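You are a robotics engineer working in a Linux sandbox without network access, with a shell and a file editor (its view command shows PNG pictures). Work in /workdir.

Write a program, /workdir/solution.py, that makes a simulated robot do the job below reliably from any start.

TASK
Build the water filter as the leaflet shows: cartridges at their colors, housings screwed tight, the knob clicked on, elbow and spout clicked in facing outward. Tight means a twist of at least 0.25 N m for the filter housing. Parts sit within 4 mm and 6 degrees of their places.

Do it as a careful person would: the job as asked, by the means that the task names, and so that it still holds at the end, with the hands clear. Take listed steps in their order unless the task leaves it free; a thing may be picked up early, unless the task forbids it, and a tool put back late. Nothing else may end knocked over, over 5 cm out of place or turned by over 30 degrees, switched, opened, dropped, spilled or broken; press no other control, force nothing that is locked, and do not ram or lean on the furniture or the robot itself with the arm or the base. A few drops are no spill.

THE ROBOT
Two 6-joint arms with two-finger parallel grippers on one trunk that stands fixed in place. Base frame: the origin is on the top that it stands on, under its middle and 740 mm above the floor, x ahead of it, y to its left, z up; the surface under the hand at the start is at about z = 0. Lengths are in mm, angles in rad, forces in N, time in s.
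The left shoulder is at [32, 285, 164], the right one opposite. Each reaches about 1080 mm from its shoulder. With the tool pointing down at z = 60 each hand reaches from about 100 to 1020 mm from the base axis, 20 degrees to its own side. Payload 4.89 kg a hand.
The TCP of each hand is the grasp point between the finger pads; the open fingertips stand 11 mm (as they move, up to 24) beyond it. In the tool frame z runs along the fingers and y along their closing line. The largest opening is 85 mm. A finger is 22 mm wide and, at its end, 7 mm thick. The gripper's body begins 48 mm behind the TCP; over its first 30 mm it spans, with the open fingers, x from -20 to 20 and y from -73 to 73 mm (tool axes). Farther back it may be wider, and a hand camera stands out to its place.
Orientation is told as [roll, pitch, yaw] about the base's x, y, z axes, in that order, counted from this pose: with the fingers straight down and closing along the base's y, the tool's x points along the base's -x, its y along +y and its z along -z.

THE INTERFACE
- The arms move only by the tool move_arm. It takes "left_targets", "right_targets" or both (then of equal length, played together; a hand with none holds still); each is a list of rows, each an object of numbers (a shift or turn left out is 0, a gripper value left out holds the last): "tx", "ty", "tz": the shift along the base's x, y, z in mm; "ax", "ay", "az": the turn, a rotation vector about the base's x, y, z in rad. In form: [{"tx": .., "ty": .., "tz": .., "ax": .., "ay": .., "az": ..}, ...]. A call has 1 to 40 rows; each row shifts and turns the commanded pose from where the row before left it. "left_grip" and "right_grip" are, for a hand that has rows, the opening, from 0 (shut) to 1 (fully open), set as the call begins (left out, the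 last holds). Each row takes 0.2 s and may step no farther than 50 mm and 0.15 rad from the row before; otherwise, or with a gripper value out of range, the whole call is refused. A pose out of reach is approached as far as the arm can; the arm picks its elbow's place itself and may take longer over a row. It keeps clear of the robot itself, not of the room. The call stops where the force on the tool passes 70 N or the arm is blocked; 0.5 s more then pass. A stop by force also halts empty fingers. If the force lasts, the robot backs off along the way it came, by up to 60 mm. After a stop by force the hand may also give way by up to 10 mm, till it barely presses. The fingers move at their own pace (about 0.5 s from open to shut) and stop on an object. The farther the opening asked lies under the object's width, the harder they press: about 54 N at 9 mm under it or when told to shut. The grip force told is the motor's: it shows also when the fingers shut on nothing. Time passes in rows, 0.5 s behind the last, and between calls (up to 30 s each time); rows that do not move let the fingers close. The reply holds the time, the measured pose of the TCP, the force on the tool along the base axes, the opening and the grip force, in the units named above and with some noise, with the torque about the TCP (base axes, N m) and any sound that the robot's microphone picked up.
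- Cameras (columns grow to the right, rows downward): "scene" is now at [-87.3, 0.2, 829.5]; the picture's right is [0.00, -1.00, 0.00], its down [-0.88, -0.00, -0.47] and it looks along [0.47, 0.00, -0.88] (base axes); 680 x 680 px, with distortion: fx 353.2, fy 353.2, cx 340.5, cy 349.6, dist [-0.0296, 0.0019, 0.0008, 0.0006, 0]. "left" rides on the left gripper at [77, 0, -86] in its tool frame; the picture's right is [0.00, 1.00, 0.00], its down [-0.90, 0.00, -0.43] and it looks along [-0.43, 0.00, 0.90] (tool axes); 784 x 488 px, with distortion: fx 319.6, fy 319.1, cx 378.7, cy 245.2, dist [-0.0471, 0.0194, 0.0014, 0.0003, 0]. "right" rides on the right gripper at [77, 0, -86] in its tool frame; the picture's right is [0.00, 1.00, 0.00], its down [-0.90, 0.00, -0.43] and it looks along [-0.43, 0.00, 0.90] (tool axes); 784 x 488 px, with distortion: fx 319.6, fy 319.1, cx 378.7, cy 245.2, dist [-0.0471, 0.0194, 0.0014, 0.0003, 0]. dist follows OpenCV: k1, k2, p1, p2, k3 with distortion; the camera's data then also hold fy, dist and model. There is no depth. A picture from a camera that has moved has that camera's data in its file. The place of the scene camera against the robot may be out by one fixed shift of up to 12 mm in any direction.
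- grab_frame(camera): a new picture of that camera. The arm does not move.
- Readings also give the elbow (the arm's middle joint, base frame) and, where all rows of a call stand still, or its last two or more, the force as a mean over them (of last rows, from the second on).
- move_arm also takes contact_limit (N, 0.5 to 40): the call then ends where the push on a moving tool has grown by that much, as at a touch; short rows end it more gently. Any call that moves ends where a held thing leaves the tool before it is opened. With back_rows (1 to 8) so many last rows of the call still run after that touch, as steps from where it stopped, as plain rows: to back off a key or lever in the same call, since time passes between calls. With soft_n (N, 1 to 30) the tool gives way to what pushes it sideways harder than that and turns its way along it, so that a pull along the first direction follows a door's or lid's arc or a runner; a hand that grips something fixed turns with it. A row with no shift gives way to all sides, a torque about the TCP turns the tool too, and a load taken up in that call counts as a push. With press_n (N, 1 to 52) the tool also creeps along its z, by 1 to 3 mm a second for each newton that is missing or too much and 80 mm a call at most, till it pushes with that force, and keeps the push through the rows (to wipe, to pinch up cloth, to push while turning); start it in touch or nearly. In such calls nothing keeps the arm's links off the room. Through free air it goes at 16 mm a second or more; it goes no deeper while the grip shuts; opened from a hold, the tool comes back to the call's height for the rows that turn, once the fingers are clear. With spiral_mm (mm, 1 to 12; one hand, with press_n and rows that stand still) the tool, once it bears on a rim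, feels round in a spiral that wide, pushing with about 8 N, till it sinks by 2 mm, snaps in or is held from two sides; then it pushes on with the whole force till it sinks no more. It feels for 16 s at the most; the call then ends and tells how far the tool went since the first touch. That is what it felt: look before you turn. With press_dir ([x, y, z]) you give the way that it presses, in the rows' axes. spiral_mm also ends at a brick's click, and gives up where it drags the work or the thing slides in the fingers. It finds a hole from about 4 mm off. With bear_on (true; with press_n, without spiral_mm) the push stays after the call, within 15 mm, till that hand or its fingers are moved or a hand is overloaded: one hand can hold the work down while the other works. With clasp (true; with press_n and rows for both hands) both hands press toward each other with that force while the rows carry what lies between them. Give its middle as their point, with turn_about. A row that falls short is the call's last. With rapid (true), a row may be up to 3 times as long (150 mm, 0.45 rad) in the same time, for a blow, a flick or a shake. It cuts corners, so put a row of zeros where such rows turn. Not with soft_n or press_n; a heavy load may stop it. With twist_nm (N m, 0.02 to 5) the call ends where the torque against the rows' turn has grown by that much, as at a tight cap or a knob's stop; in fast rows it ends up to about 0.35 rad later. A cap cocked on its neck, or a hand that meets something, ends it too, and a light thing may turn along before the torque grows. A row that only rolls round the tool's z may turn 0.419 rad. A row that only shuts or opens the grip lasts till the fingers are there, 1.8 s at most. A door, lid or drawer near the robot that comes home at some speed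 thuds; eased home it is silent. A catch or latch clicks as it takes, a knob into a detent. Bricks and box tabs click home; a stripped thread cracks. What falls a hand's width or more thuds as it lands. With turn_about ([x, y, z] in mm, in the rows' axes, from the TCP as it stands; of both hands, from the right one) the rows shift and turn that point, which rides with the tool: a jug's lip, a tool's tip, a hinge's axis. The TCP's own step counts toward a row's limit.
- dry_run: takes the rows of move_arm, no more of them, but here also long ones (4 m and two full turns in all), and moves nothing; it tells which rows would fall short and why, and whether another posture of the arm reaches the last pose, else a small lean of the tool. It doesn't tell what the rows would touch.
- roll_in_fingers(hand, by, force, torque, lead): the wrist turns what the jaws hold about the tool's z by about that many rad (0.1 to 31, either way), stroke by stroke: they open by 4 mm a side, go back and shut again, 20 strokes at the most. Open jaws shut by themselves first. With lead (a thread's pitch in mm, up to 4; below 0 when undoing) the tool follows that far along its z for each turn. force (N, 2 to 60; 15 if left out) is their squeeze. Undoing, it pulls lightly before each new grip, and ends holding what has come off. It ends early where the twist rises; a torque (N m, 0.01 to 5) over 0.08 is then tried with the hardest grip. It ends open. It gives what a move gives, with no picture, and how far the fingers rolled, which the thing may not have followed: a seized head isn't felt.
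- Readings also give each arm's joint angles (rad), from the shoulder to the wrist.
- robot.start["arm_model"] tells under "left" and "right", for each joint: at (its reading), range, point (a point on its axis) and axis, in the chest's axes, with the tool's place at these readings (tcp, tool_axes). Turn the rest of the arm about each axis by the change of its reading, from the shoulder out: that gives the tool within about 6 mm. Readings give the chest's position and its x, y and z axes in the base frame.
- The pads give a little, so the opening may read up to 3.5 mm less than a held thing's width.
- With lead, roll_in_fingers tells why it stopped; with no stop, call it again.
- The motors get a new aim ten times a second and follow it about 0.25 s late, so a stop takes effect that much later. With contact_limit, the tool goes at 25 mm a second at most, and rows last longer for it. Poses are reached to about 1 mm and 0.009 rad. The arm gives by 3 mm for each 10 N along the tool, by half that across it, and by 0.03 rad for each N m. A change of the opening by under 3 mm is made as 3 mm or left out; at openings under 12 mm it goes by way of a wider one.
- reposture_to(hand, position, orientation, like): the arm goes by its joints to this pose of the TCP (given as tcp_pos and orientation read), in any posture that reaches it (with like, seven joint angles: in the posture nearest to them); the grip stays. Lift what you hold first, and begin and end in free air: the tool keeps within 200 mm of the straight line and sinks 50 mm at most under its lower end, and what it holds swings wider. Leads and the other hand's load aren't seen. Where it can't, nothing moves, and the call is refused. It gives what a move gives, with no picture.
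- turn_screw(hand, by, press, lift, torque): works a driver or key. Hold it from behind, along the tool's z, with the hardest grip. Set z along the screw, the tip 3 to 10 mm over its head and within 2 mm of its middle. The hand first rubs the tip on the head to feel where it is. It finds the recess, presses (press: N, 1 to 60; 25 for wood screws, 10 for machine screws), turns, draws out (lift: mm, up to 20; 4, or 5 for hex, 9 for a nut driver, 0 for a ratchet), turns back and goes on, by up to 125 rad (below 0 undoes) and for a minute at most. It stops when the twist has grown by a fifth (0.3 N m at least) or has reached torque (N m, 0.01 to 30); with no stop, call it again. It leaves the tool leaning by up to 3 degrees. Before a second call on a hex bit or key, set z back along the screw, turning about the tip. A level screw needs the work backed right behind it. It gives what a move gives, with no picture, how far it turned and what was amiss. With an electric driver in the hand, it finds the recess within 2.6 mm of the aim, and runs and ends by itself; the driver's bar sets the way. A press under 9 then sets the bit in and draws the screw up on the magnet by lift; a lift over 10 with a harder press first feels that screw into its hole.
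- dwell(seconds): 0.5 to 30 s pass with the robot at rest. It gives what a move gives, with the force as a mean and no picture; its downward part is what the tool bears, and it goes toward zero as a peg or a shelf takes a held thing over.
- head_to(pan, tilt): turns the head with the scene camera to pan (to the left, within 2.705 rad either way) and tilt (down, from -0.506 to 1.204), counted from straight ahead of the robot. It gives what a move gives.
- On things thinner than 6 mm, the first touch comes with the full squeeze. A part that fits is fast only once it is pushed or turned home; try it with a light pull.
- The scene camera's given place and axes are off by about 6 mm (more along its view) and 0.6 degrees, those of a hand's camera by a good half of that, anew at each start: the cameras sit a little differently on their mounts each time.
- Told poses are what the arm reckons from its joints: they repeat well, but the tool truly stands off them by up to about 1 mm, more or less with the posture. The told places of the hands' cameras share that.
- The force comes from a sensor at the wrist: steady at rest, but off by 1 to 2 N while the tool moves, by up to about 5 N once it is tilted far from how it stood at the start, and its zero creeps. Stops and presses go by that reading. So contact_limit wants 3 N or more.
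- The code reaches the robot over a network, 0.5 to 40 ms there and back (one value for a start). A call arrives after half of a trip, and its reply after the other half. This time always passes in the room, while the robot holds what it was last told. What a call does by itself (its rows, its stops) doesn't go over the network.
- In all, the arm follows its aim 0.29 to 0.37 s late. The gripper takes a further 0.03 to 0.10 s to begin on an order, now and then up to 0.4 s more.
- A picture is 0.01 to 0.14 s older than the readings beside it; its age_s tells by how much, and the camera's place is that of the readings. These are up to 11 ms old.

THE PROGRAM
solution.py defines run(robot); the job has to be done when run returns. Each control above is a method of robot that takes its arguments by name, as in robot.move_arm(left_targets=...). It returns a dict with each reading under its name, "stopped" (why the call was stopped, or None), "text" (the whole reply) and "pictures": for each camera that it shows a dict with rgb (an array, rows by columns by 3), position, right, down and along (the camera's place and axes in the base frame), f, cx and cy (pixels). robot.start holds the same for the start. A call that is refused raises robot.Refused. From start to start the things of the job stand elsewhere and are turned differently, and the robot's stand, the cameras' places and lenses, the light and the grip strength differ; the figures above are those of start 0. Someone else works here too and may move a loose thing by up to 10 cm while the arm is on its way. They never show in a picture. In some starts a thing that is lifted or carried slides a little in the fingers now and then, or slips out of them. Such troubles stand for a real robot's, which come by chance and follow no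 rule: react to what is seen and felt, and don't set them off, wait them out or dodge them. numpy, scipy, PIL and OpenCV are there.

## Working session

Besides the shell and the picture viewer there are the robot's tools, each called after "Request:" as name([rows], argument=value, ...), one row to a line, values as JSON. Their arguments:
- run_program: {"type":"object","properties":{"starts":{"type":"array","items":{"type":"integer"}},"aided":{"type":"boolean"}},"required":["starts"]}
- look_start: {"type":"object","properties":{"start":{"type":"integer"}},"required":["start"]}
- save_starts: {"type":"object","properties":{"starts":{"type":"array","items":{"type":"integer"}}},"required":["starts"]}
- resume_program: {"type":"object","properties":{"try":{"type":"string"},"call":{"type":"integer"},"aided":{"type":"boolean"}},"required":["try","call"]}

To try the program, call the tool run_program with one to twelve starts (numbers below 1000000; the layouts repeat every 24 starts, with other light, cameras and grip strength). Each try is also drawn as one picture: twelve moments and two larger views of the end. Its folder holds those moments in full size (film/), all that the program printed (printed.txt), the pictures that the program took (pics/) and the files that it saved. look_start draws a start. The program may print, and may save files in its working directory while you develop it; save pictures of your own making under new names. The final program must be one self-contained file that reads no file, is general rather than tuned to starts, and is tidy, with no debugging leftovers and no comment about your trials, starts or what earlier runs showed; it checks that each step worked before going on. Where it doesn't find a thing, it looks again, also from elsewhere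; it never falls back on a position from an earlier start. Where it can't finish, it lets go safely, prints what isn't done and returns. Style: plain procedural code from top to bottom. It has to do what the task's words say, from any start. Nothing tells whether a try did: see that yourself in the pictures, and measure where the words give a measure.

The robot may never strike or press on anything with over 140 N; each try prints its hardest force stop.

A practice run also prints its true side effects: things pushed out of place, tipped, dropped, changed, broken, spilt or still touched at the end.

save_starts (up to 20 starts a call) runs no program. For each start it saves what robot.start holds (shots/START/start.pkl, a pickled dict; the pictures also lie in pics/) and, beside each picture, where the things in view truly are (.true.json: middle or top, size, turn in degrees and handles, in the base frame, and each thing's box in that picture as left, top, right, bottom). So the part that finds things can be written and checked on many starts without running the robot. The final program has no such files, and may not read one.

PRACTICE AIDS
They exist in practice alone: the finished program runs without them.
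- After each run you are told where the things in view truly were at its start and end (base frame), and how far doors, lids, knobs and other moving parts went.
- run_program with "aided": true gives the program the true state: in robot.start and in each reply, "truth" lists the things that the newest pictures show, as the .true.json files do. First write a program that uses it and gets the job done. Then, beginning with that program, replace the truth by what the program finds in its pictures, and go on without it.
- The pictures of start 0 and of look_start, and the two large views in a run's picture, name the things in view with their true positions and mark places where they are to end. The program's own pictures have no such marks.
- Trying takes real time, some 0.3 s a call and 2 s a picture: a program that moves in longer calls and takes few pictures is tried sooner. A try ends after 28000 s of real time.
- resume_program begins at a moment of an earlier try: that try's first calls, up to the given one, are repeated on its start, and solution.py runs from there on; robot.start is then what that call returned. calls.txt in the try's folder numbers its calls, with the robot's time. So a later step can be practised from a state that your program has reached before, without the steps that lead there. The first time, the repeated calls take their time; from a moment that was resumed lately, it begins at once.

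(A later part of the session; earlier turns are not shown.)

```bash
cd /workdir && cat src/40_paths.py && cat dev/e4.py
```

```text
# ---------------------------------------------------------------- keeping clear

FAR = 40.0
NO_LOAD = np.zeros((0, 4))


class NoWay(RuntimeError):
    pass


def new_thing(kind, frame=np.eye(4), solids=None):
    return dict(kind=kind, pose=frame, solids=solids or SHAPES[kind], leans=False, handled=False)


def centre_of(thing):
    return carried(thing["pose"], middle_of(thing["solids"]))[0]


def among(thing, things):
    return any(thing is other for other in things)


def besides(things, thing):
    return [other for other in things if other is not thing]


def things_like(job, kind):
    return [thing for thing in job["things"] if thing["kind"] == kind]


def gaps_to(things, spheres, far=FAR):
    """How far each sphere stays from the things, up to far."""
    flat = spheres.reshape(-1, 4)
    gaps = np.full(len(flat), far)
    for thing in things:
        low, high = bounds(thing["solids"])
        middle = carried(thing["pose"], (low + high) / 2)[0]
        half = np.abs(thing["pose"][:3, :3]) @ (high - low) / 2 + far
        near = np.flatnonzero(flat[:, 2] - flat[:, 3] < middle[2] + half[2])
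        near = near[np.all(np.abs(flat[near, :2] - middle[:2]) < half[:2] + flat[near, 3:], axis=1)]
        if len(near):
            distance = distance_to(thing["solids"], carried(inverse(thing["pose"]), flat[near, :3]), hollow=True)
            gaps[near] = np.minimum(gaps[near], distance - flat[near, 3])
    return gaps.reshape(spheres.shape[:-1])


def gap_between(first, second):
    """The least gap between two sets of spheres, for each row of them."""
    a, b = first[..., :3], second[..., :3]
    square = np.sum(a * a, -1)[..., None] + np.sum(b * b, -1)[..., None, :] - 2 * a @ np.swapaxes(b, -1, -2)
    return (np.sqrt(np.maximum(square, 0)) - first[..., 3:] - second[..., None, :, 3]).min(axis=(-1, -2))


def arm_spheres(hand, joints):
    """Spheres that fill a whole arm with its open hand."""
    tools, links = arm_at(hand, joints)
    in_hand = spheres_in(tools, np.vstack([PALM, finger_spheres(FULL_OPENING)[::5]]))
    return np.concatenate(list(links.values()) + [in_hand], axis=1)[0]


def rooms_round(job, hand, joints, opening, load=NO_LOAD, skip=(), at_table=False, other_joints=PARKED):
    """For rows of joint angles: the room left at the shoulder, to the robot itself, and round the hand and the arm.

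    The things in skip do not count, and with at_table the fingers and the load may come down to the table.
    Gaps that cannot be large (under the shoulder, to the robot itself) count fourfold.
    """
    rooms = np.full((len(joints), 6), -np.inf)
    reached = np.flatnonzero(~np.isnan(joints).any(axis=1))
    things = [thing for thing in job["things"] if not among(thing, skip)]
    other_arm = arm_spheres(OTHER[hand], other_joints)
    # The shoulder sweeps low over the table as the arm swings outward, so all that it passes counts.
    swings = np.arange(JOINT_HIGH[0], JOINT_LOW[0], -0.04)
    shoulders = arm_at(hand, np.outer(swings, np.eye(6)[0]))[1]["shoulder"]
    swept = np.minimum.accumulate(gaps_to(things, shoulders).min(axis=1))
    for rows in np.array_split(reached, len(reached) // 300 + 1) if len(reached) else []:
        tools, links = arm_at(hand, joints[rows])
        fingers = spheres_in(tools, np.vstack([finger_spheres(opening), load]))
        palm = spheres_in(tools, PALM)
        arm = np.concatenate([links["upper"][:, 1:], links["forearm"], links["wrist"]], axis=1)
        end = np.concatenate([links["wrist"], palm, fingers[:, ::5]], axis=1)
        own = np.minimum.reduce([gap_between(end, np.concatenate([links["mount"], links["upper"]], axis=1)),
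                                 gap_between(np.concatenate([arm, palm], axis=1), MAST),
                                 gap_between(np.concatenate([links["forearm"], end], axis=1), other_arm)])
        over_shoulder = length(links["wrist"][:, -1, :2] - (SHOULDER * (1, SIDE[hand], 1))[:2]) - WRIST_ASIDE
        gaps = [4 * (np.interp(-joints[rows, 0], -swings, swept) - 3), 4 * (own - job["self margin"]), over_shoulder - 10]
        for spheres, slack, low in (fingers, 0, at_table), (palm, 3, False), (arm, 8, False):
            over_table = spheres[..., 2] - spheres[..., 3]
            over_table[low & (over_table > -2.5)] = FAR
            gaps.append(np.minimum(gaps_to(things + job["walls"], spheres), over_table).min(axis=1) - slack)
        rooms[rows] = np.transpose(gaps)
    return rooms


def room(*arguments, **options):
    """The least of the rooms round an arm."""
    return np.maximum(rooms_round(*arguments, **options).min(axis=1), -FAR)


def joint_distance(first, second):
    return length((first - second) * JOINT_LEVERS)


def joint_line(first, second):
    return np.linspace(first, second, int(joint_distance(first, second) / 14) + 2)


def find_way(job, hand, goal, wanted):
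    """Joint angles that lead from where the arm is to the goal with the wanted room, or None.

    The shortest route through a net of raised and random postures is tried, until one is clear.
    """
    opening, load = job["opening"][hand], load_of(job, hand)
    ends = np.array([joints_now(job, hand), goal])
    other_joints = joints_now(job, OTHER[hand])
    end_rooms = rooms_round(job, hand, ends, opening, load, other_joints=other_joints)

    def clear(joints):
        # Where the ends are tight, the room has to grow away from them; the shoulder's may stay as it is.
        growth = joint_distance(joints[:, None], ends)[..., None] * (0, 0.1, 0.1, 0.1, 0.1, 0.1)
        needed = np.minimum(np.min(end_rooms - 1 + growth, axis=1), wanted)
        return np.all(rooms_round(job, hand, joints, opening, load, other_joints=other_joints) >= needed, axis=1)

    random = np.random.default_rng([wanted, len(job["misses"]), job["surveys"]])
    postures = np.vstack([ends, ends.mean(axis=0)])
    tools = arm_at(hand, postures)[0]
    nodes = np.vstack([joints_for(hand, raised(tools, height)) for height in (30, 70, 120, 180, 260)] + [PARKED])
    nodes = nodes[~np.isnan(nodes).any(axis=1)]
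    seeds = np.vstack([postures, nodes])
    nodes = np.vstack([nodes, np.clip(random.choice(seeds, 120) + random.normal(0, 0.3, (120, 6)), JOINT_LOW, JOINT_HIGH)])
    nodes = np.vstack([ends, nodes[clear(nodes)]])
    costs = joint_distance(nodes[:, None], nodes) ** 1.1 + 250
    checked = set()
    for _ in range(120):
        before = dijkstra(costs, indices=0, return_predecessors=True)[1]
        if before[1] < 0:
            break
        route = [1]
        while route[0]:
            route.insert(0, before[route[0]])
        for a, b in zip(route, route[1:]):
            if (a, b) not in checked and not clear(joint_line(nodes[a], nodes[b])).all():
                costs[a, b] = costs[b, a] = 0
                break
            checked.add((a, b))
        else:
            return nodes[route]
    return None


def load_of(job, hand):
    """Small spheres all over what a hand holds, in its tool frame."""
    held = job["held"][hand]
    return NO_LOAD if held is None else load_spheres(held)


def load_spheres(held):
    return np.insert(carried(held["in hand"], skin(held["solids"], 16)[0]), 3, 1.0, axis=1)


# ---------------------------------------------------------------- moving

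def tool_now(job, hand):
    reading = job["reading"]
    return pose(reading[hand + "_tcp_pos"], Rotation.from_euler("xyz", reading[hand + "_orientation"]).as_rotvec()) @ DOWN


def joints_now(job, hand):
    return np.delete(job["reading"][hand + "_joint angles"], 2)


def apart(first, second):
    """How far two tool poses lie apart; a turn counts as it shows 80 mm from its axis."""
    return max(length(first[:3, 3] - second[:3, 3]), 80 * length(turn_between(first, second)))


def move(job, hand, goals, step=45.0, turn=0.14, opening=None, **options):
    """Goes straight through the goals, with the options of move_arm. Tells why it was stopped, if it was.

    The rows count from the pose last commanded, which is kept track of as the hand's aim.
    """
    rows, last = [], job["aim"][hand]
    for goal in goals:
        for frame in line(last, goal, step, turn):
            row = np.r_[frame[:3, 3] - last[:3, 3], turn_between(last, frame)]
            rows.append(dict(zip(("tx", "ty", "tz", "ax", "ay", "az"), row.tolist())))
            last = frame
    if opening is not None:
        options[hand + "_grip"], job["opening"][hand] = opening / FULL_OPENING, opening
    for first in range(0, len(rows), 40):
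        job["reading"] = job["robot"].move_arm(**{hand + "_targets": rows[first:first + 40]}, **options)
        if job["reading"]["stopped"]:
            break
    stopped, now = job["reading"]["stopped"], tool_now(job, hand)
    job["aim"][hand] = now if stopped or apart(now, last) > 1.5 else last
    return stopped


def grip(job, hand, opening):
    """Sets the fingers and tells the opening that they come to."""
    move(job, hand, [job["aim"][hand]], opening=opening)
    job["opening"][hand] = job["reading"][hand + "_gripper_width"]
    return job["opening"][hand]


def go_straight(job, hand, goal, within=1.5, step=25.0):
    """Goes straight to a pose in free air and comes to rest there."""
    for _ in range(4):
        stopped = move(job, hand, [goal, goal], step)
        miss = apart(tool_now(job, hand), goal)
        if stopped or miss > 30:
            raise RuntimeError("the %s arm was stopped on a straight way" % hand)
        if miss < within:
            break
        job["aim"][hand] = tool_now(job, hand)


def travel(job, hand, goal):
    """Takes a hand to a pose by a clear way, after parking the other one."""
    if hand != job["working hand"]:
        park(job, job["working hand"])
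        job["working hand"] = hand
    follow_way(job, hand, goal)


def park(job, hand):
    if joint_distance(joints_now(job, hand), PARKED) > 20:
        follow_way(job, hand, arm_at(hand, PARKED)[0][0])


def follow_way(job, hand, goal):
    joints = joints_for(hand, goal)
    if np.isnan(joints).any():
        raise RuntimeError("a pose is out of the %s arm's reach" % hand)
    for _ in range(3):
        ways = (find_way(job, hand, joints, wanted) for wanted in (28, 14, 5))
        way = next((way for way in ways if way is not None), None)
        if way is None:
            raise NoWay("the %s arm finds no clear way" % hand)
        goals = []
        for first, second in zip(way, way[1:]):
            tools = arm_at(hand, joint_line(first, second))[0]
            effort = np.cumsum([0] + [max(length(b[:3, 3] - a[:3, 3]) / 42, length(turn_between(a, b)) / 0.13) + 1e-6
                                      for a, b in zip(tools, tools[1:])])
            shares = np.interp(np.linspace(0, effort[-1], int(effort[-1]) + 2), effort, np.linspace(0, 1, len(effort)))
            goals += list(arm_at(hand, first + np.r_[shares[1:], 1][:, None] * (second - first))[0])
        if move(job, hand, goals[:-2] + [goal, goal]):
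            raise RuntimeError("the %s arm was stopped on its way" % hand)
        if apart(tool_now(job, hand), goal) < 12:
            return
        job["self margin"] += 4
    raise RuntimeError("the %s arm does not get to its goal" % hand)
exec(open('/workdir/dev/rp.py').read())
import re
joints_now=lambda job,hand: job['J'][hand]
out=[]
for R in sorted(glob.glob('/workdir/runs/046*'))[:6]:
    for l in open(R+'/log.txt'):
        m=re.match(r'\s*(\d+) == step (\d+) (housing|white cartridge)',l)
        if not m: continue
        job=pickle.load(open(R+'/job%s.pkl'%m[1],'rb'));job['base']=things_like(job,'base')[0];job.setdefault('misses',[]);job.setdefault('surveys',1)
        for t in job['things']: t.setdefault('leans',False)
        kind,site=STEPS[int(m[2])];seats=seats_at(job,kind,site)
        pick=plan_move(job,picks_of(job,things_like(job,kind),GRIPS[kind]),seats)[0]
        if not pick: continue
        h=pick['hand'];held=as_held(pick);job['held']={'left':None,'right':None};job['held'][h]=held;job['things']=besides(job['things'],pick['thing']);job['opening'][h]=pick['hold']['width']
        place=seats['poses'][np.argmax(place_merits(job,h,held,seats))]
        job['J']={h:joints_for(h,raised(pick['tool'],LIFT)),OTHER[h]:PARKED}
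        goal=joints_for(h,raised(place,seats['rise']+globals().get('OVER',LIFT))@inverse(held['in hand']));t0=time.time()
        for w in 28,14,5:
            way=find_way(job,h,goal,w)
            if way is not None: break
        if way is None: print('none');continue
        J=np.vstack([joint_line(a,b) for a,b in zip(way,way[1:])]);z=carried(arm_at(h,J)[0]@held['in hand'],middle_of(held['solids']))[:,0,2]
        out.append((len(J)*14,z.max(),np.sqrt((z**2).mean()),np.sum(z>200)*14,time.time()-t0,w));print(R[-2:],kind,np.array(out[-1]).round(),flush=True)
print(np.mean(out,axis=0))
```

```bash
cd /workdir && cat src/80_handling.py
```

```text
# ---------------------------------------------------------------- taking parts and putting them down

# Where a part is tried in turn: along and across the view of the hand's camera, which tells distance least well.
ASIDE = [(0, 0), (0, 0), (1.5, 0), (-1.5, 0), (3, 0), (-3, 0), (0.8, 1.4), (-0.8, -1.4), (0.8, -1.4), (-0.8, 1.4),
         (4.5, 0), (-4.5, 0)]


def feel_way(job, hand, goal, step=1.2, limit=5):
    """Goes slowly toward a pose until something is touched. Tells how far short of it the tool is."""
    move(job, hand, [goal], step, contact_limit=limit)
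    log("  feel", (tool_now(job, hand) - goal)[:3, 3], job["reading"][hand + "_force"], (job["reading"]["stopped"] or "")[:40])
    return length((tool_now(job, hand) - goal)[:3, 3])


def come_near(job, hand, tool, opening):
    """Brings a hand before a tool pose. If there is no way, that pose is shunned from now on and False is told."""
    grip(job, hand, opening)
    try:
        travel(job, hand, backed(tool, STAND_OFF))
    except NoWay:
        log("  no way", hand, tool[:3, 3])
        job["misses"] += [tool, tool]
        return False
    return True


def let_go(job, hand, opening):
    grip(job, hand, opening)
    job["held"][hand] = None
    go_straight(job, hand, backed(job["aim"][hand], STAND_OFF), within=5)


def grasp_like(job, thing, hold, tool):
    """The tool pose for a hold that is like one planned before the thing was measured anew; None if none is."""
    tools = [other for other in grasps(job, thing, hold)[0] if apart(other, tool) < 15]
    return min(tools, key=lambda other: apart(other, tool), default=None)


def skim(job, hand, tool, clearance):
    """Touches what a ring lies on, and raises the fingertips just clear of it. Tells how much too high they are."""
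    go_straight(job, hand, backed(tool, 8), within=0.8)
    short = feel_way(job, hand, backed(tool, -5), 0.4, 3.5) - 5
    go_straight(job, hand, raised(tool_now(job, hand), clearance), within=0.35)
    return short


def close_on(job, hand, kind, hold, tool):
    """Comes to a tool pose along the fingers and shuts them on a part."""
    if hold["wall"]:
        short = skim(job, hand, tool, 0.9)
    else:
        go_straight(job, hand, backed(tool, 32), within=0.8)
        short = feel_way(job, hand, tool, 3)
    if short > 3:
        raise RuntimeError("something is in the way to the " + kind)
    width = grip(job, hand, hold["shut"])
    log("  closed", kind, width, job["reading"][hand + "_finger_force"])
    if abs(width - hold["width"]) > 3.5:
        raise RuntimeError("the fingers missed the " + kind)


def drag_ring(job, hand, ring, tool, shift):
    """Draws a ring that cannot be pinched to a better spot, with shut fingertips inside it."""
    ring["handled"] = True
    log("drag", hand, ring["pose"][:3, 3], shift, tool[:3, 2])
    if not come_near(job, hand, tool, 0):
        return
    planned = ring["pose"][:3, 3] * (1, 1, 0)
    locate(job, look(job, hand, wide=True), ring)
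    if skim(job, hand, shifted(tool, ring["pose"][:3, 3] * (1, 1, 0) - planned), 1.4) > 3:
        raise RuntimeError("something is in the way to the ring")
    end = shifted(job["aim"][hand], shift)
    if feel_way(job, hand, shifted(end, DRAG_SLACK * unit(shift)), 3) > 3:
        raise RuntimeError("something is in the way of the ring")
    go_straight(job, hand, end)
    flat = levelled(ring["pose"], ring["pose"][2, 3] if rest_under(job, ring) else 0)
    ring.update(pose=shifted(flat, shift), leans=False)
    let_go(job, hand, 0)


def nudge(job, thing, hand, tool, shift, spot):
    """Pushes a part along with shut fingertips; where they land on it, they press lightly and take it with them."""
    thing["handled"] = True
    job["nudged at"].append(spot)
    log("nudge", thing["kind"], hand, centre_of(thing), spot, shift, tool[:3, 2])
    if not come_near(job, hand, tool, 0):
        return
    go_straight(job, hand, backed(tool, 20))
    feel_way(job, hand, backed(tool, -3), 0.8, 4)
    if job["reading"]["stopped"]:
        feel_way(job, hand, raised(job["aim"][hand], -2.5), 0.8, 15)
    feel_way(job, hand, shifted(job["aim"][hand], shift), 3, 15)
    let_go(job, hand, 0)


def fetch(job, things, holds, places):
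    """Takes up the one of the things that can best be brought to one of the places. Gives the hand."""
    for _ in range(7):
        pick = plan_move(job, picks_of(job, things, holds), places)[0]
        drag = plan_drag(job, things) if pick is None and holds[0]["wall"] else None
        if drag:
            drag_ring(job, *drag)
            continue
        if pick is None:
            break
        hand, thing, hold = pick["hand"], pick["thing"], pick["hold"]
        thing["handled"] = True
        log("fetch", thing["kind"], hand, thing["pose"][:3, 3], "lie", as_held(pick)["in hand"][:3, 2], "merit", round(pick["merit"], 1))
        if not come_near(job, hand, pick["tool"], hold["opening"]):
            continue
        locate(job, look(job, hand, wide=True), thing)
        tool = grasp_like(job, thing, hold, pick["tool"])
        if tool is not None and room_to_take(job, hand, thing, tool[None], hold)[0] > 0.5:
            job["misses"].append(tool)
            close_on(job, hand, thing["kind"], hold, tool)
            # What stands askew on a peg comes off along its own axis.
            upward = thing["pose"][:3, 2] * np.sign(thing["pose"][2, 2])
            if feel_way(job, hand, shifted(tool, LIFT * (upward if upward[2] > 0.85 else UP)), 5, 8) > 3:
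                raise RuntimeError("the %s does not come up" % thing["kind"])
            job["misses"].pop()
            thing.update(as_held(dict(pick, tool=tool)), leans=False)
            job["held"][hand], job["things"] = thing, besides(job["things"], thing)
            return hand
    raise RuntimeError("there is no way to take the " + things[0]["kind"])


def still_holds(job, hand):
    held = job["held"][hand]
    return held is not None and abs(job["reading"][hand + "_gripper_width"] - held["hold"]["width"]) < 4


def carry_over(job, hand, places):
    """Carries the held part over the best of the places that there is a way to, and gives that place."""
    held = job["held"][hand]
    merits = place_merits(job, hand, held, places)
    for place in places["poses"][np.argsort(-merits)[:min(5, np.sum(merits > -np.inf))]]:
        try:
            travel(job, hand, raised(place, places["rise"] + LIFT) @ inverse(held["in hand"]))
        except NoWay:
            log("  no way", hand, place[:3, 3])
            continue
        if not still_holds(job, hand):
            raise RuntimeError("the %s has slipped out" % held["kind"])
        return place
    raise RuntimeError("there is no room to put down the " + held["kind"])


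def put_on_table(job, hand, places):
    held, place = job["held"][hand], carry_over(job, hand, places)
    locate_in_hand(job, hand, look(job, hand)[0])
    feel_way(job, hand, raised(place, 12) @ inverse(held["in hand"]), 4)
    feel_way(job, hand, raised(place, -3) @ inverse(held["in hand"]), 0.7, 3.5)
    held["pose"] = place
    job["things"].append(held)
    let_go(job, hand, held["hold"]["opening"])


def line_up(job, hand, site, height, aside=(0, 0, 0)):
    """Holds the part upright over a site, its foot at a height. False if that is not near where it is."""
    held = job["held"][hand]
    for _ in range(4):
        locate_in_hand(job, hand, look(job, hand)[0])
        seat = levelled(held["pose"], held["pose"][2, 3])
        seat[:2, 3] = (carried(job["base"]["pose"], (*site, 0))[0] + aside)[:2]
        if apart(seat @ inverse(held["in hand"]), tool_now(job, hand)) > 15:
            return False
        seat[2, 3] = height
        miss = apart(seat, held["pose"])
        log("  line up", (seat - held["pose"])[:3, 3])
        go_straight(job, hand, seat @ inverse(held["in hand"]), within=0.5, step=8)
        if miss < (1.2 if held["kind"] == "ring" else 2.5):
            break
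    return True


def lower(job, hand, depth, limit):
    """Lowers the held part gently, and follows where a chamfer leads it. Tells whether it got so deep."""
    height = job["aim"][hand][2, 3] - depth
    for _ in range(4):
        before = job["aim"][hand]
        if feel_way(job, hand, raised(before, height - before[2, 3]), 1.0, limit) < 2.5:
            return True
        if length((tool_now(job, hand) - before)[:2, 3]) < 0.6:
            break
    return False


def put_on_base(job, hand, site):
    """Lowers the held part to its site. Where it meets a rim, it is raised and tried a little to one side."""
    held = job["held"][hand]
    kind, (first_touch, height, _) = held["kind"], SEATS[held["kind"]]
    carry_over(job, hand, seats_at(job, kind, site))
    for along_view, across_view in ASIDE:
        closing = job["aim"][hand][:3, 1]
        if not line_up(job, hand, site, first_touch + HOVER, along_view * np.cross(UP, closing) + across_view * closing):
            carry_over(job, hand, seats_at(job, kind, site))
            continue
        hover = job["aim"][hand]
        if lower(job, hand, first_touch + HOVER - height, 14 if kind in FACING else 8):
            if kind != "ring" or line_up(job, hand, site, height):
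                break
        go_straight(job, hand, hover, step=5)
    else:
        raise RuntimeError("the %s does not go into its place" % kind)
    add_part(job, held, site)
    let_go(job, hand, 13 if kind == "ring" else held["hold"]["opening"])


def get_clear(job):
    """Puts down what the working hand holds, opens it and draws it back from whatever it is at."""
    hand = job["working hand"]
    if still_holds(job, hand):
        try:
            feel_way(job, hand, raised(tool_now(job, hand), 20), 4, 15)
            held = job["held"][hand]
            put_on_table(job, hand, free_places(job, held["kind"], tool_now(job, hand) @ held["in hand"]))
        except (RuntimeError, job["robot"].Refused):
            feel_way(job, hand, raised(tool_now(job, hand), -tool_now(job, hand)[2, 3]), 2)
    job["held"][hand] = None
    grip(job, hand, min(job["reading"][hand + "_gripper_width"] + 14, FULL_OPENING))
    for _ in range(3):
        if room(job, hand, joints_now(job, hand)[None], job["opening"][hand])[0] < 25 and tool_now(job, hand)[2, 3] < 200:
            feel_way(job, hand, backed(tool_now(job, hand), 30), 5, 15)
```

```bash
cd /workdir && cat src/10_geometry.py src/20_shapes.py src/30_arm.py
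```

```text
"""Builds the water filter in the leaflet's order: elbow, seal rings, cartridges, housings, knob, spout.

Lengths are in mm and angles in rad. A pose is a 4 x 4 matrix. A part's frame has its origin at the
middle of its foot, z up its axis and x along its nozzle or hook. All that is known about the robot
and the things on the table is kept in one dict, called job.
"""
import itertools

import cv2
import numpy as np
from scipy.sparse.csgraph import dijkstra
from scipy.spatial.transform import Rotation


# ---------------------------------------------------------------- poses

def pose(position=(0, 0, 0), turn=(0, 0, 0)):
    """The pose with this position and rotation vector, or the poses for rows of them."""
    position, turn = np.broadcast_arrays(position, turn)
    frame = np.tile(np.eye(4), position.shape[:-1] + (1, 1))
    frame[..., :3, :3] = Rotation.from_rotvec(np.array(turn, float)).as_matrix()
    frame[..., :3, 3] = position
    return frame


def spin(angle):
    return pose(turn=np.multiply.outer(angle, (0, 0, 1)))


def pitch(angle):
    return pose(turn=np.multiply.outer(angle, (0, 1, 0)))


def shifted(frame, shift):
    moved = frame.copy()
    moved[..., :3, 3] += shift
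    return moved


def raised(frame, height):
    return shifted(frame, (0, 0, height))


def backed(tool, distance):
    """A tool pose drawn back along its fingers."""
    return shifted(tool, -distance * tool[..., :3, 2])


def levelled(frame, height):
    """The upright pose with a frame's place and heading, at a height."""
    return pose((*frame[:2, 3], height), (0, 0, heading(frame[:3, 0])))


def inverse(frame):
    return np.linalg.inv(frame)


def carried(frame, points):
    """Points given in a frame (or in each of several frames), in that frame's parent."""
    return np.asarray(points, float) @ np.swapaxes(frame[..., :3, :3], -1, -2) + frame[..., None, :3, 3]


def turn_between(first, second):
    return Rotation.from_matrix(second[:3, :3] @ first[:3, :3].T).as_rotvec()


def length(vectors):
    return np.sqrt(np.sum(np.square(vectors), axis=-1))


def unit(vectors):
    return vectors / np.maximum(length(vectors), 1e-9)[..., None]


def heading(vector):
    return np.arctan2(vector[1], vector[0])


def wrapped(angle):
    return (angle + np.pi) % (2 * np.pi) - np.pi


def circle(count):
    return np.arange(count) * 2 * np.pi / count


def line(first, second, step=5.0, turn=0.05):
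    """Poses on the straight way from one pose to another, without the first."""
    shift, rotation = second[:3, 3] - first[:3, 3], turn_between(first, second)
    count = int(max(1, np.ceil(length(shift) / step), np.ceil(length(rotation) / turn)))
    share = np.arange(1, count + 1)[:, None] / count
    frames = np.tile(first, (count, 1, 1))
    frames[:, :3, :3] = Rotation.from_rotvec(share * rotation).as_matrix() @ first[:3, :3]
    return shifted(frames, share * shift)


# ---------------------------------------------------------------- the shapes of the things

def turned(colour, profile, at=(0, 0, 0), axis=(0, 0, 1), bore=0.0, rims=True):
    """A round solid, from its (height, radius) profile along an axis."""
    heights, radii = np.array(profile, float).T
    at, axis = np.array(at, float), unit(np.array(axis, float))
    ends, spread = at + heights[[0, -1], None] * axis, radii.max() * np.sqrt(1.0001 - axis ** 2)
    return dict(colour=colour, heights=heights, radii=radii, at=at, axis=axis, bore=bore, rims=rims, rounding=0.0,
                low=ends.min(axis=0) - spread, high=ends.max(axis=0) + spread)


def block(colour, low, high, rounding=0.0):
    return dict(colour=colour, low=np.array(low, float), high=np.array(high, float), rounding=rounding)


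def tube(colour, points, radius):
    return [turned(colour, [(0, radius), (length(b - a), radius)], a, b - a, rims=False)
            for a, b in zip(points, points[1:])]


def cartridge(colour):
    return [turned(colour, [(0, 18.15), (90, 18.15)], bore=8.6),
            turned("paper", [(1.6, 18.35), (8.2, 18.35)]), turned("paper", [(81.8, 18.35), (88.4, 18.35)])]


# Places on the base, whose x runs from the inlet to the outlet.
DECK, SOCKET_TOP, STEM_TOP, BOSS_TOP, PEG_TOP = 30.0, 46.0, 40.0, 50.0, 65.0
INLET, OUTLET, STEM = (-162.0, 0.0), (152.0, 24.0), (152.0, -26.0)
BOSSES = [(-100.0, 0.0), (-10.0, 0.0), (80.0, 0.0)]
CARTRIDGES = ["white cartridge", "black cartridge", "green cartridge"]
FACING = {"elbow": np.pi, "spout": 0.0}
PIN = 14.0
# Where the spout's foot stands in its holder.
HOLES = [(-28.5, 0.0, 8.0), (28.5, 0.0, 8.0)]
HOOK = np.array([(0, 0, 88)] + [(33 - 33 * np.cos(a), 0, 124 + 33 * np.sin(a)) for a in np.linspace(0, np.pi, 7)]
                + [(66, 0, 114)])

SHAPES = {
    "base": [block("white", (-185, -52, 3), (185, 52, DECK), rounding=4),
             turned("white", [(DECK, 4), (STEM_TOP, 4)], STEM + (0,))]
            + [turned("grey", [(DECK, 20.7), (46.3, 20.7), (BOSS_TOP, 18.5)], at + (0,)) for at in BOSSES]
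            + [turned("grey", [(49.5, 6.5), (62.8, 6.5), (PEG_TOP, 4.5)], at + (0,)) for at in BOSSES]
            + [turned("grey", [(DECK, 12), (SOCKET_TOP, 12)], at + (0,), bore=6.75) for at in (INLET, OUTLET)],
    "elbow": [turned("blue", [(0, 3.6), (1.2, 4.9), (PIN + 0.5, 4.9)]),
              turned("blue", [(PIN, 10.8), (42, 10.8), (45, 8)]),
              turned("white", [(9.5, 7), (21, 7)], (0, 0, 33.1), (1, 0, 0)),
              turned("white", [(20.6, 5.7), (29.6, 4.8)], (0, 0, 33.1), (1, 0, 0))],
    "ring": [turned("red", [(1.2, 27), (3.8, 27)], bore=21.9)],
    "white cartridge": cartridge("white"),
    "black cartridge": cartridge("black"),
    "green cartridge": cartridge("green"),
    "housing": [turned("blue", [(0, 27.9), (16, 27.9)], bore=22.6),
                turned("clear", [(16, 25.8), (94, 25.8)], rims=False),
                turned("blue", [(94, 26.6), (112.5, 26.6), (113.8, 24.4)])],
    "knob": [turned("black", [(0, 12.9), (19.8, 12.9), (22, 11)])],
    "spout": [turned("metal", [(0, 3.6), (1.2, 4.9), (PIN + 0.5, 4.9)]),
              turned("metal", [(PIN, 14), (18, 14)]),
              turned("metal", [(17.5, 8.5), (84, 8.5), (89.5, 4.2)])] + tube("metal", HOOK, 3.9),
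    "holder": [block("wood", (-55, -26, 0), (55, 26, 22))],
    "rest": [block("wood", (-110, -11, 0), (110, 11, 12))],
    "leaflet": [block("paper", (-210, 0, 0), (210, 1, 297))],
    "prop": [block("paper", (-210, 0, 0), (210, 195, 4)), block("paper", (-150, 100, 0), (150, 195, 170))],
}


def lying(height, slope=0.0, roll=0.0):
    """The pose of a part on its side, its top toward +x and lower than its foot by the slope."""
    return pose((0, 0, height)) @ pitch(np.pi / 2 + slope) @ spin(roll)


def on_its_top(height):
    return pose((0, 0, height), (np.pi, 0, 0))


# The ways in which each thing can rest, up to its place and heading on the table.
RESTING = {
    "leaflet": [pose((0, 0, 4.7), (-0.524, 0, 0))],
    "base": [pose()],
    "holder": [pose()],
    "rest": [pose()],
    "housing": [lying(27.9, 0.011), pose(), on_its_top(113.8)],
    "white cartridge": [pose(), lying(18.6)],
    "black cartridge": [pose(), lying(18.6)],
    "green cartridge": [pose(), lying(18.6)],
    "ring": [pose((0, 0, 12)), pose()],
    "spout": [lying(14.7, 0.085, 1.645), lying(14.7, 0.085, -1.645)],
    "elbow": [lying(11, 0, 1.37), lying(11, 0, -1.37), on_its_top(45)],
    "knob": [pose(), lying(13)],
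}


def bounds(solids):
    return np.min([solid["low"] for solid in solids], axis=0), np.max([solid["high"] for solid in solids], axis=0)


def middle_of(solids):
    return np.mean(bounds(solids), axis=0)


def moved(solids, frame):
    """Round solids given in a frame, in that frame's parent."""
    return [turned(solid["colour"], np.stack([solid["heights"], solid["radii"]], 1), carried(frame, solid["at"])[0],
                   frame[:3, :3] @ solid["axis"], solid["bore"], solid["rims"]) for solid in solids]


def distance_to(solids, points, hollow=False):
    """How far points, given in a thing's frame, lie outside its solids (below 0: inside)."""
    nearest = np.full(points.shape[:-1], np.inf)
    for solid in solids:
        if "axis" not in solid:
            beyond = np.maximum(solid["low"] - points, points - solid["high"]) + solid["rounding"]
        else:
            offset = points - solid["at"]
            height = offset @ solid["axis"]
            radius = np.sqrt(np.maximum(np.sum(offset * offset, axis=-1) - height ** 2, 0))
            across = radius - np.interp(height, solid["heights"], solid["radii"])
            if hollow and solid["bore"]:
                across = np.maximum(across, solid["bore"] - radius)
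            beyond = np.stack([across, np.maximum(solid["heights"][0] - height, height - solid["heights"][-1])], -1)
        distance = length(np.maximum(beyond, 0)) + np.minimum(beyond.max(axis=-1), 0)
        nearest = np.minimum(nearest, distance - solid["rounding"])
    return nearest


def square_to(axis):
    """Two directions square to an axis and to each other."""
    first = unit(np.cross(axis, (0, 1, 0) if abs(axis[1]) < 0.9 else (1, 0, 0)))
    return first, np.cross(axis, first)


def corners_of(solid):
    """Points whose hull is the solid."""
    if "axis" not in solid:
        return np.array(list(itertools.product(*np.linspace(solid["low"], solid["high"], 8).T)))
    around = np.c_[np.cos(circle(14)), np.sin(circle(14))] @ square_to(solid["axis"])
    return np.vstack([solid["at"] + height * solid["axis"] + radius * around
                      for height, radius in zip(solid["heights"], solid["radii"])])


def spread(low, high, step):
    """The middles of equal pieces, about a step long, between two values."""
    count = max(1, round((high - low) / step))
    return low + (high - low) * (np.arange(count) + 0.5) / count


def skin(solids, step):
    """Points all over the outside of solids, about a step apart, with their normals and colours."""
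    points, normals, colours = [], [], []
    for solid in solids:
        patches = []
        if "axis" not in solid:
            for axis, (side, sign) in itertools.product(range(3), (("low", -1), ("high", 1))):
                ticks = [spread(low, high, step) for low, high in zip(solid["low"], solid["high"])]
                ticks[axis] = solid[side][axis]
                patches.append((np.stack(np.meshgrid(*ticks), -1).reshape(-1, 3), sign * np.eye(3)[axis]))
        else:
            heights, radii = solid["heights"], solid["radii"]
            hoops = [(height, np.interp(height, heights, radii), 0) for height in spread(heights[0], heights[-1], step)]
            for end, sign in (0, -1), (-1, 1):
                hoops += [(heights[end], radius, sign) for radius in spread(solid["bore"], radii[end], step)]
            first, second = square_to(solid["axis"])
            for height, radius, sign in hoops:
                angles = circle(max(4, round(2 * np.pi * radius / step)))[:, None] + height
                outward = np.cos(angles) * first + np.sin(angles) * second
                patches.append((solid["at"] + height * solid["axis"] + radius * outward,
                                sign * solid["axis"] if sign else outward))
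        for patch, normal in patches:
            points.append(patch)
            normals.append(np.broadcast_to(normal, patch.shape))
            colours += [solid["colour"]] * len(patch)
    points, normals = np.vstack(points), np.vstack(normals)
    outside = distance_to(solids, points + 1.5 * normals, hollow=True) > 0
    return points[outside], normals[outside], np.array(colours)[outside]


# ---------------------------------------------------------------- the arms

SIDE = {"left": 1.0, "right": -1.0}
OTHER = {"left": "right", "right": "left"}
DOWN = np.diag([-1.0, 1.0, -1.0, 1.0])
UP = np.array([0.0, 0.0, 1.0])
# The left arm's measures; the right arm is its mirror image.
SHOULDER = np.array([60.0, 420.0, 164.0])
UPPER_ARM, FOREARM, WRIST_ASIDE, WRIST_AHEAD, HAND_LENGTH = 425.0, 392.0, 134.0, 100.0, 242.0
JOINT_LOW = np.array([-1.6, -1.3, 0.35, -1.05, 0.3, -3.0])
JOINT_HIGH = np.array([1.6, 1.6, 2.73, 4.6, 2.6, 3.0])
# About how far the hand goes for a radian of each joint.
JOINT_LEVERS = np.array([600.0, 600.0, 450.0, 300.0, 280.0, 100.0])
# Out of the other arm's way and out of the scene camera's view of the table.
PARKED = np.array([1.0, -0.25, 1.0, 2.3, 2.4, 0.0])
FULL_OPENING = 85.0


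def joints_for(hand, tools):
    """The six joint angles for tool poses, elbow up; nan where a pose is out of reach."""
    mirror = np.array([1, SIDE[hand], 1])
    tool_x, tool_z = tools[..., :3, 0] * mirror, tools[..., :3, 2] * mirror
    wrist = tools[..., :3, 3] * mirror - SHOULDER - HAND_LENGTH * tool_z
    with np.errstate(invalid="ignore", divide="ignore"):
        bearing = np.arctan2(wrist[..., 1], wrist[..., 0]) + np.arcsin(WRIST_ASIDE / length(wrist[..., :2]))
        ahead = np.stack([np.cos(bearing), np.sin(bearing), 0 * bearing], -1)
        aside = np.cross(UP, ahead)
        link = np.cross(tool_z, aside)
        bend = np.arctan2(length(link), -np.sum(tool_z * aside, -1))
        link = unit(link)
        end = wrist - WRIST_AHEAD * link
        out, up = np.sum(end * ahead, -1), end[..., 2]
        elbow = np.arccos((out ** 2 + up ** 2 - UPPER_ARM ** 2 - FOREARM ** 2) / (2 * UPPER_ARM * FOREARM))
        lift = np.arctan2(out, up) - np.arctan2(FOREARM * np.sin(elbow), UPPER_ARM + FOREARM * np.cos(elbow))
        nod = lift + elbow + np.arctan2(link[..., 2], np.sum(link * ahead, -1))
        roll = np.arctan2(np.sum(np.cross(tool_z, link) * tool_x, -1), -np.sum(link * tool_x, -1))
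        joints = np.stack([-bearing, lift, elbow, nod, bend, roll], -1)
        joints[~np.all((joints > JOINT_LOW) & (joints < JOINT_HIGH), -1)] = np.nan
    return joints


def spheres_along(rods):
    """Spheres (x, y, z, radius) strung along rods (one end, other end, radius, count)."""
    strings = [np.linspace(a, b, count, axis=-2) for a, b, _, count in rods]
    return np.concatenate([np.insert(string, 3, rod[2], axis=-1) for string, rod in zip(strings, rods)], axis=-2)


def spheres_in(frames, spheres):
    centres = carried(frames, spheres[:, :3])
    return np.concatenate([centres, np.broadcast_to(spheres[:, 3:], centres.shape[:-1] + (1,))], axis=-1)


def arm_at(hand, joints):
    """For rows of joint angles: the tool poses, and spheres that fill the arm's links, by name."""
    swing, lift, elbow, nod, bend, roll = np.atleast_2d(joints).T[..., None]
    ahead = np.hstack([np.cos(swing), -np.sin(swing), 0 * swing])
    aside = np.cross(UP, ahead)
    knee = SHOULDER + UPPER_ARM * (np.sin(lift) * ahead + np.cos(lift) * UP)
    end = knee + FOREARM * (np.sin(lift + elbow) * ahead + np.cos(lift + elbow) * UP)
    link = np.cos(lift + elbow - nod) * ahead - np.sin(lift + elbow - nod) * UP
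    wrist = end - WRIST_ASIDE * aside + WRIST_AHEAD * link
    tool_z = -np.cos(bend) * aside - np.sin(bend) * np.cross(link, aside)
    tool_x = -np.cos(roll) * link + np.sin(roll) * np.cross(tool_z, link)
    mirror = np.array([1, SIDE[hand], 1])
    tools = np.tile(np.eye(4), (len(swing), 1, 1))
    tools[:, :3, 0], tools[:, :3, 2] = tool_x * mirror, tool_z * mirror
    tools[:, :3, 1] = np.cross(tools[:, :3, 2], tools[:, :3, 0])
    tools[:, :3, 3] = (wrist + HAND_LENGTH * tool_z) * mirror
    rods = dict(mount=[(SHOULDER - 140 * UP + 0 * aside, SHOULDER + 20 * UP + 0 * aside, 82, 5),
                       (SHOULDER - 60 * aside, SHOULDER - 160 * aside, 84, 5)],
                shoulder=[(SHOULDER - 80 * aside, SHOULDER - 185 * aside, 82, 5)],
                upper=[(SHOULDER - 138 * aside, knee - 138 * aside, 62, 8)],
                forearm=[(knee - 150 * aside, knee, 66, 4), (knee, end, 46, 9)],
                wrist=[(end + 20 * aside, end - 100 * aside, 44, 4),
                       (wrist - (WRIST_AHEAD + 20) * link, wrist - 20 * tool_z, 44, 4)])
    return tools, {name: spheres_along(rods[name]) * np.append(mirror, 1) for name in rods}


def fingertip(opening):
    """How far the fingertips stand beyond the TCP; the fingers swing on links."""
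    return np.sqrt(57.5 ** 2 - (opening / 2 - 5.6) ** 2) - 32.8


def tip_corners(tools, opening):
    """The outer corners of the fingertips, for rows of tool poses."""
    return carried(tools, [(11 * x, (opening / 2 + 7) * y, fingertip(opening)) for x in (-1, 1) for y in (-1, 1)])


def finger_spheres(opening):
    """Spheres that fill both fingers, in the tool frame."""
    half, tip = opening / 2, fingertip(opening)
    rods = [((x, half + 3.75, tip - 3.3), (x, half + 3.75, tip - 34), 3.75, 6) for x in (-7.7, 0, 7.7)]
    for x in (-1, 1):
        rods += [((5 * x, half + 7, tip - 12), (5 * x, half + 7, tip - 36), 6.5, 4),
                 ((5 * x, half + 13, tip - 40), (5 * x, half + 23, tip - 52), 10, 2),
                 ((10 * x, half + 9, tip - 46), (10 * x, 16, -72), 10, 5)]
    finger = spheres_along(rods + [((0, half + 23, tip - 56), (0, 49 + opening / 7, -62 - opening / 3.5), 15, 3)])
    return np.vstack([finger, finger * (1, -1, 1, 1)])


# The gripper's body with its camera, in the tool frame, and the mast of the scene camera.
PALM = spheres_along([((0, -9, -68), (0, 9, -68), 21, 2), ((0, -28, -88), (0, 28, -88), 22, 3),
                      ((0, 0, -125), (0, 0, -290), 42, 6), ((-38, 0, -96), (-38, 0, -108), 24, 2),
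                      ((82, -6, -100), (82, 6, -100), 28, 2), ((45, 0, -122), (60, 0, -118), 18, 2)])
MAST = spheres_along([((0, 0, 30), (0, 0, 80), 45, 2), ((-40, 0, 110), (40, 0, 110), 28, 4),
                      ((0, 0, 100), (-87, 0, 830), 14, 25), ((-87, 0, 790), (-87, 0, 850), 50, 2)])
```

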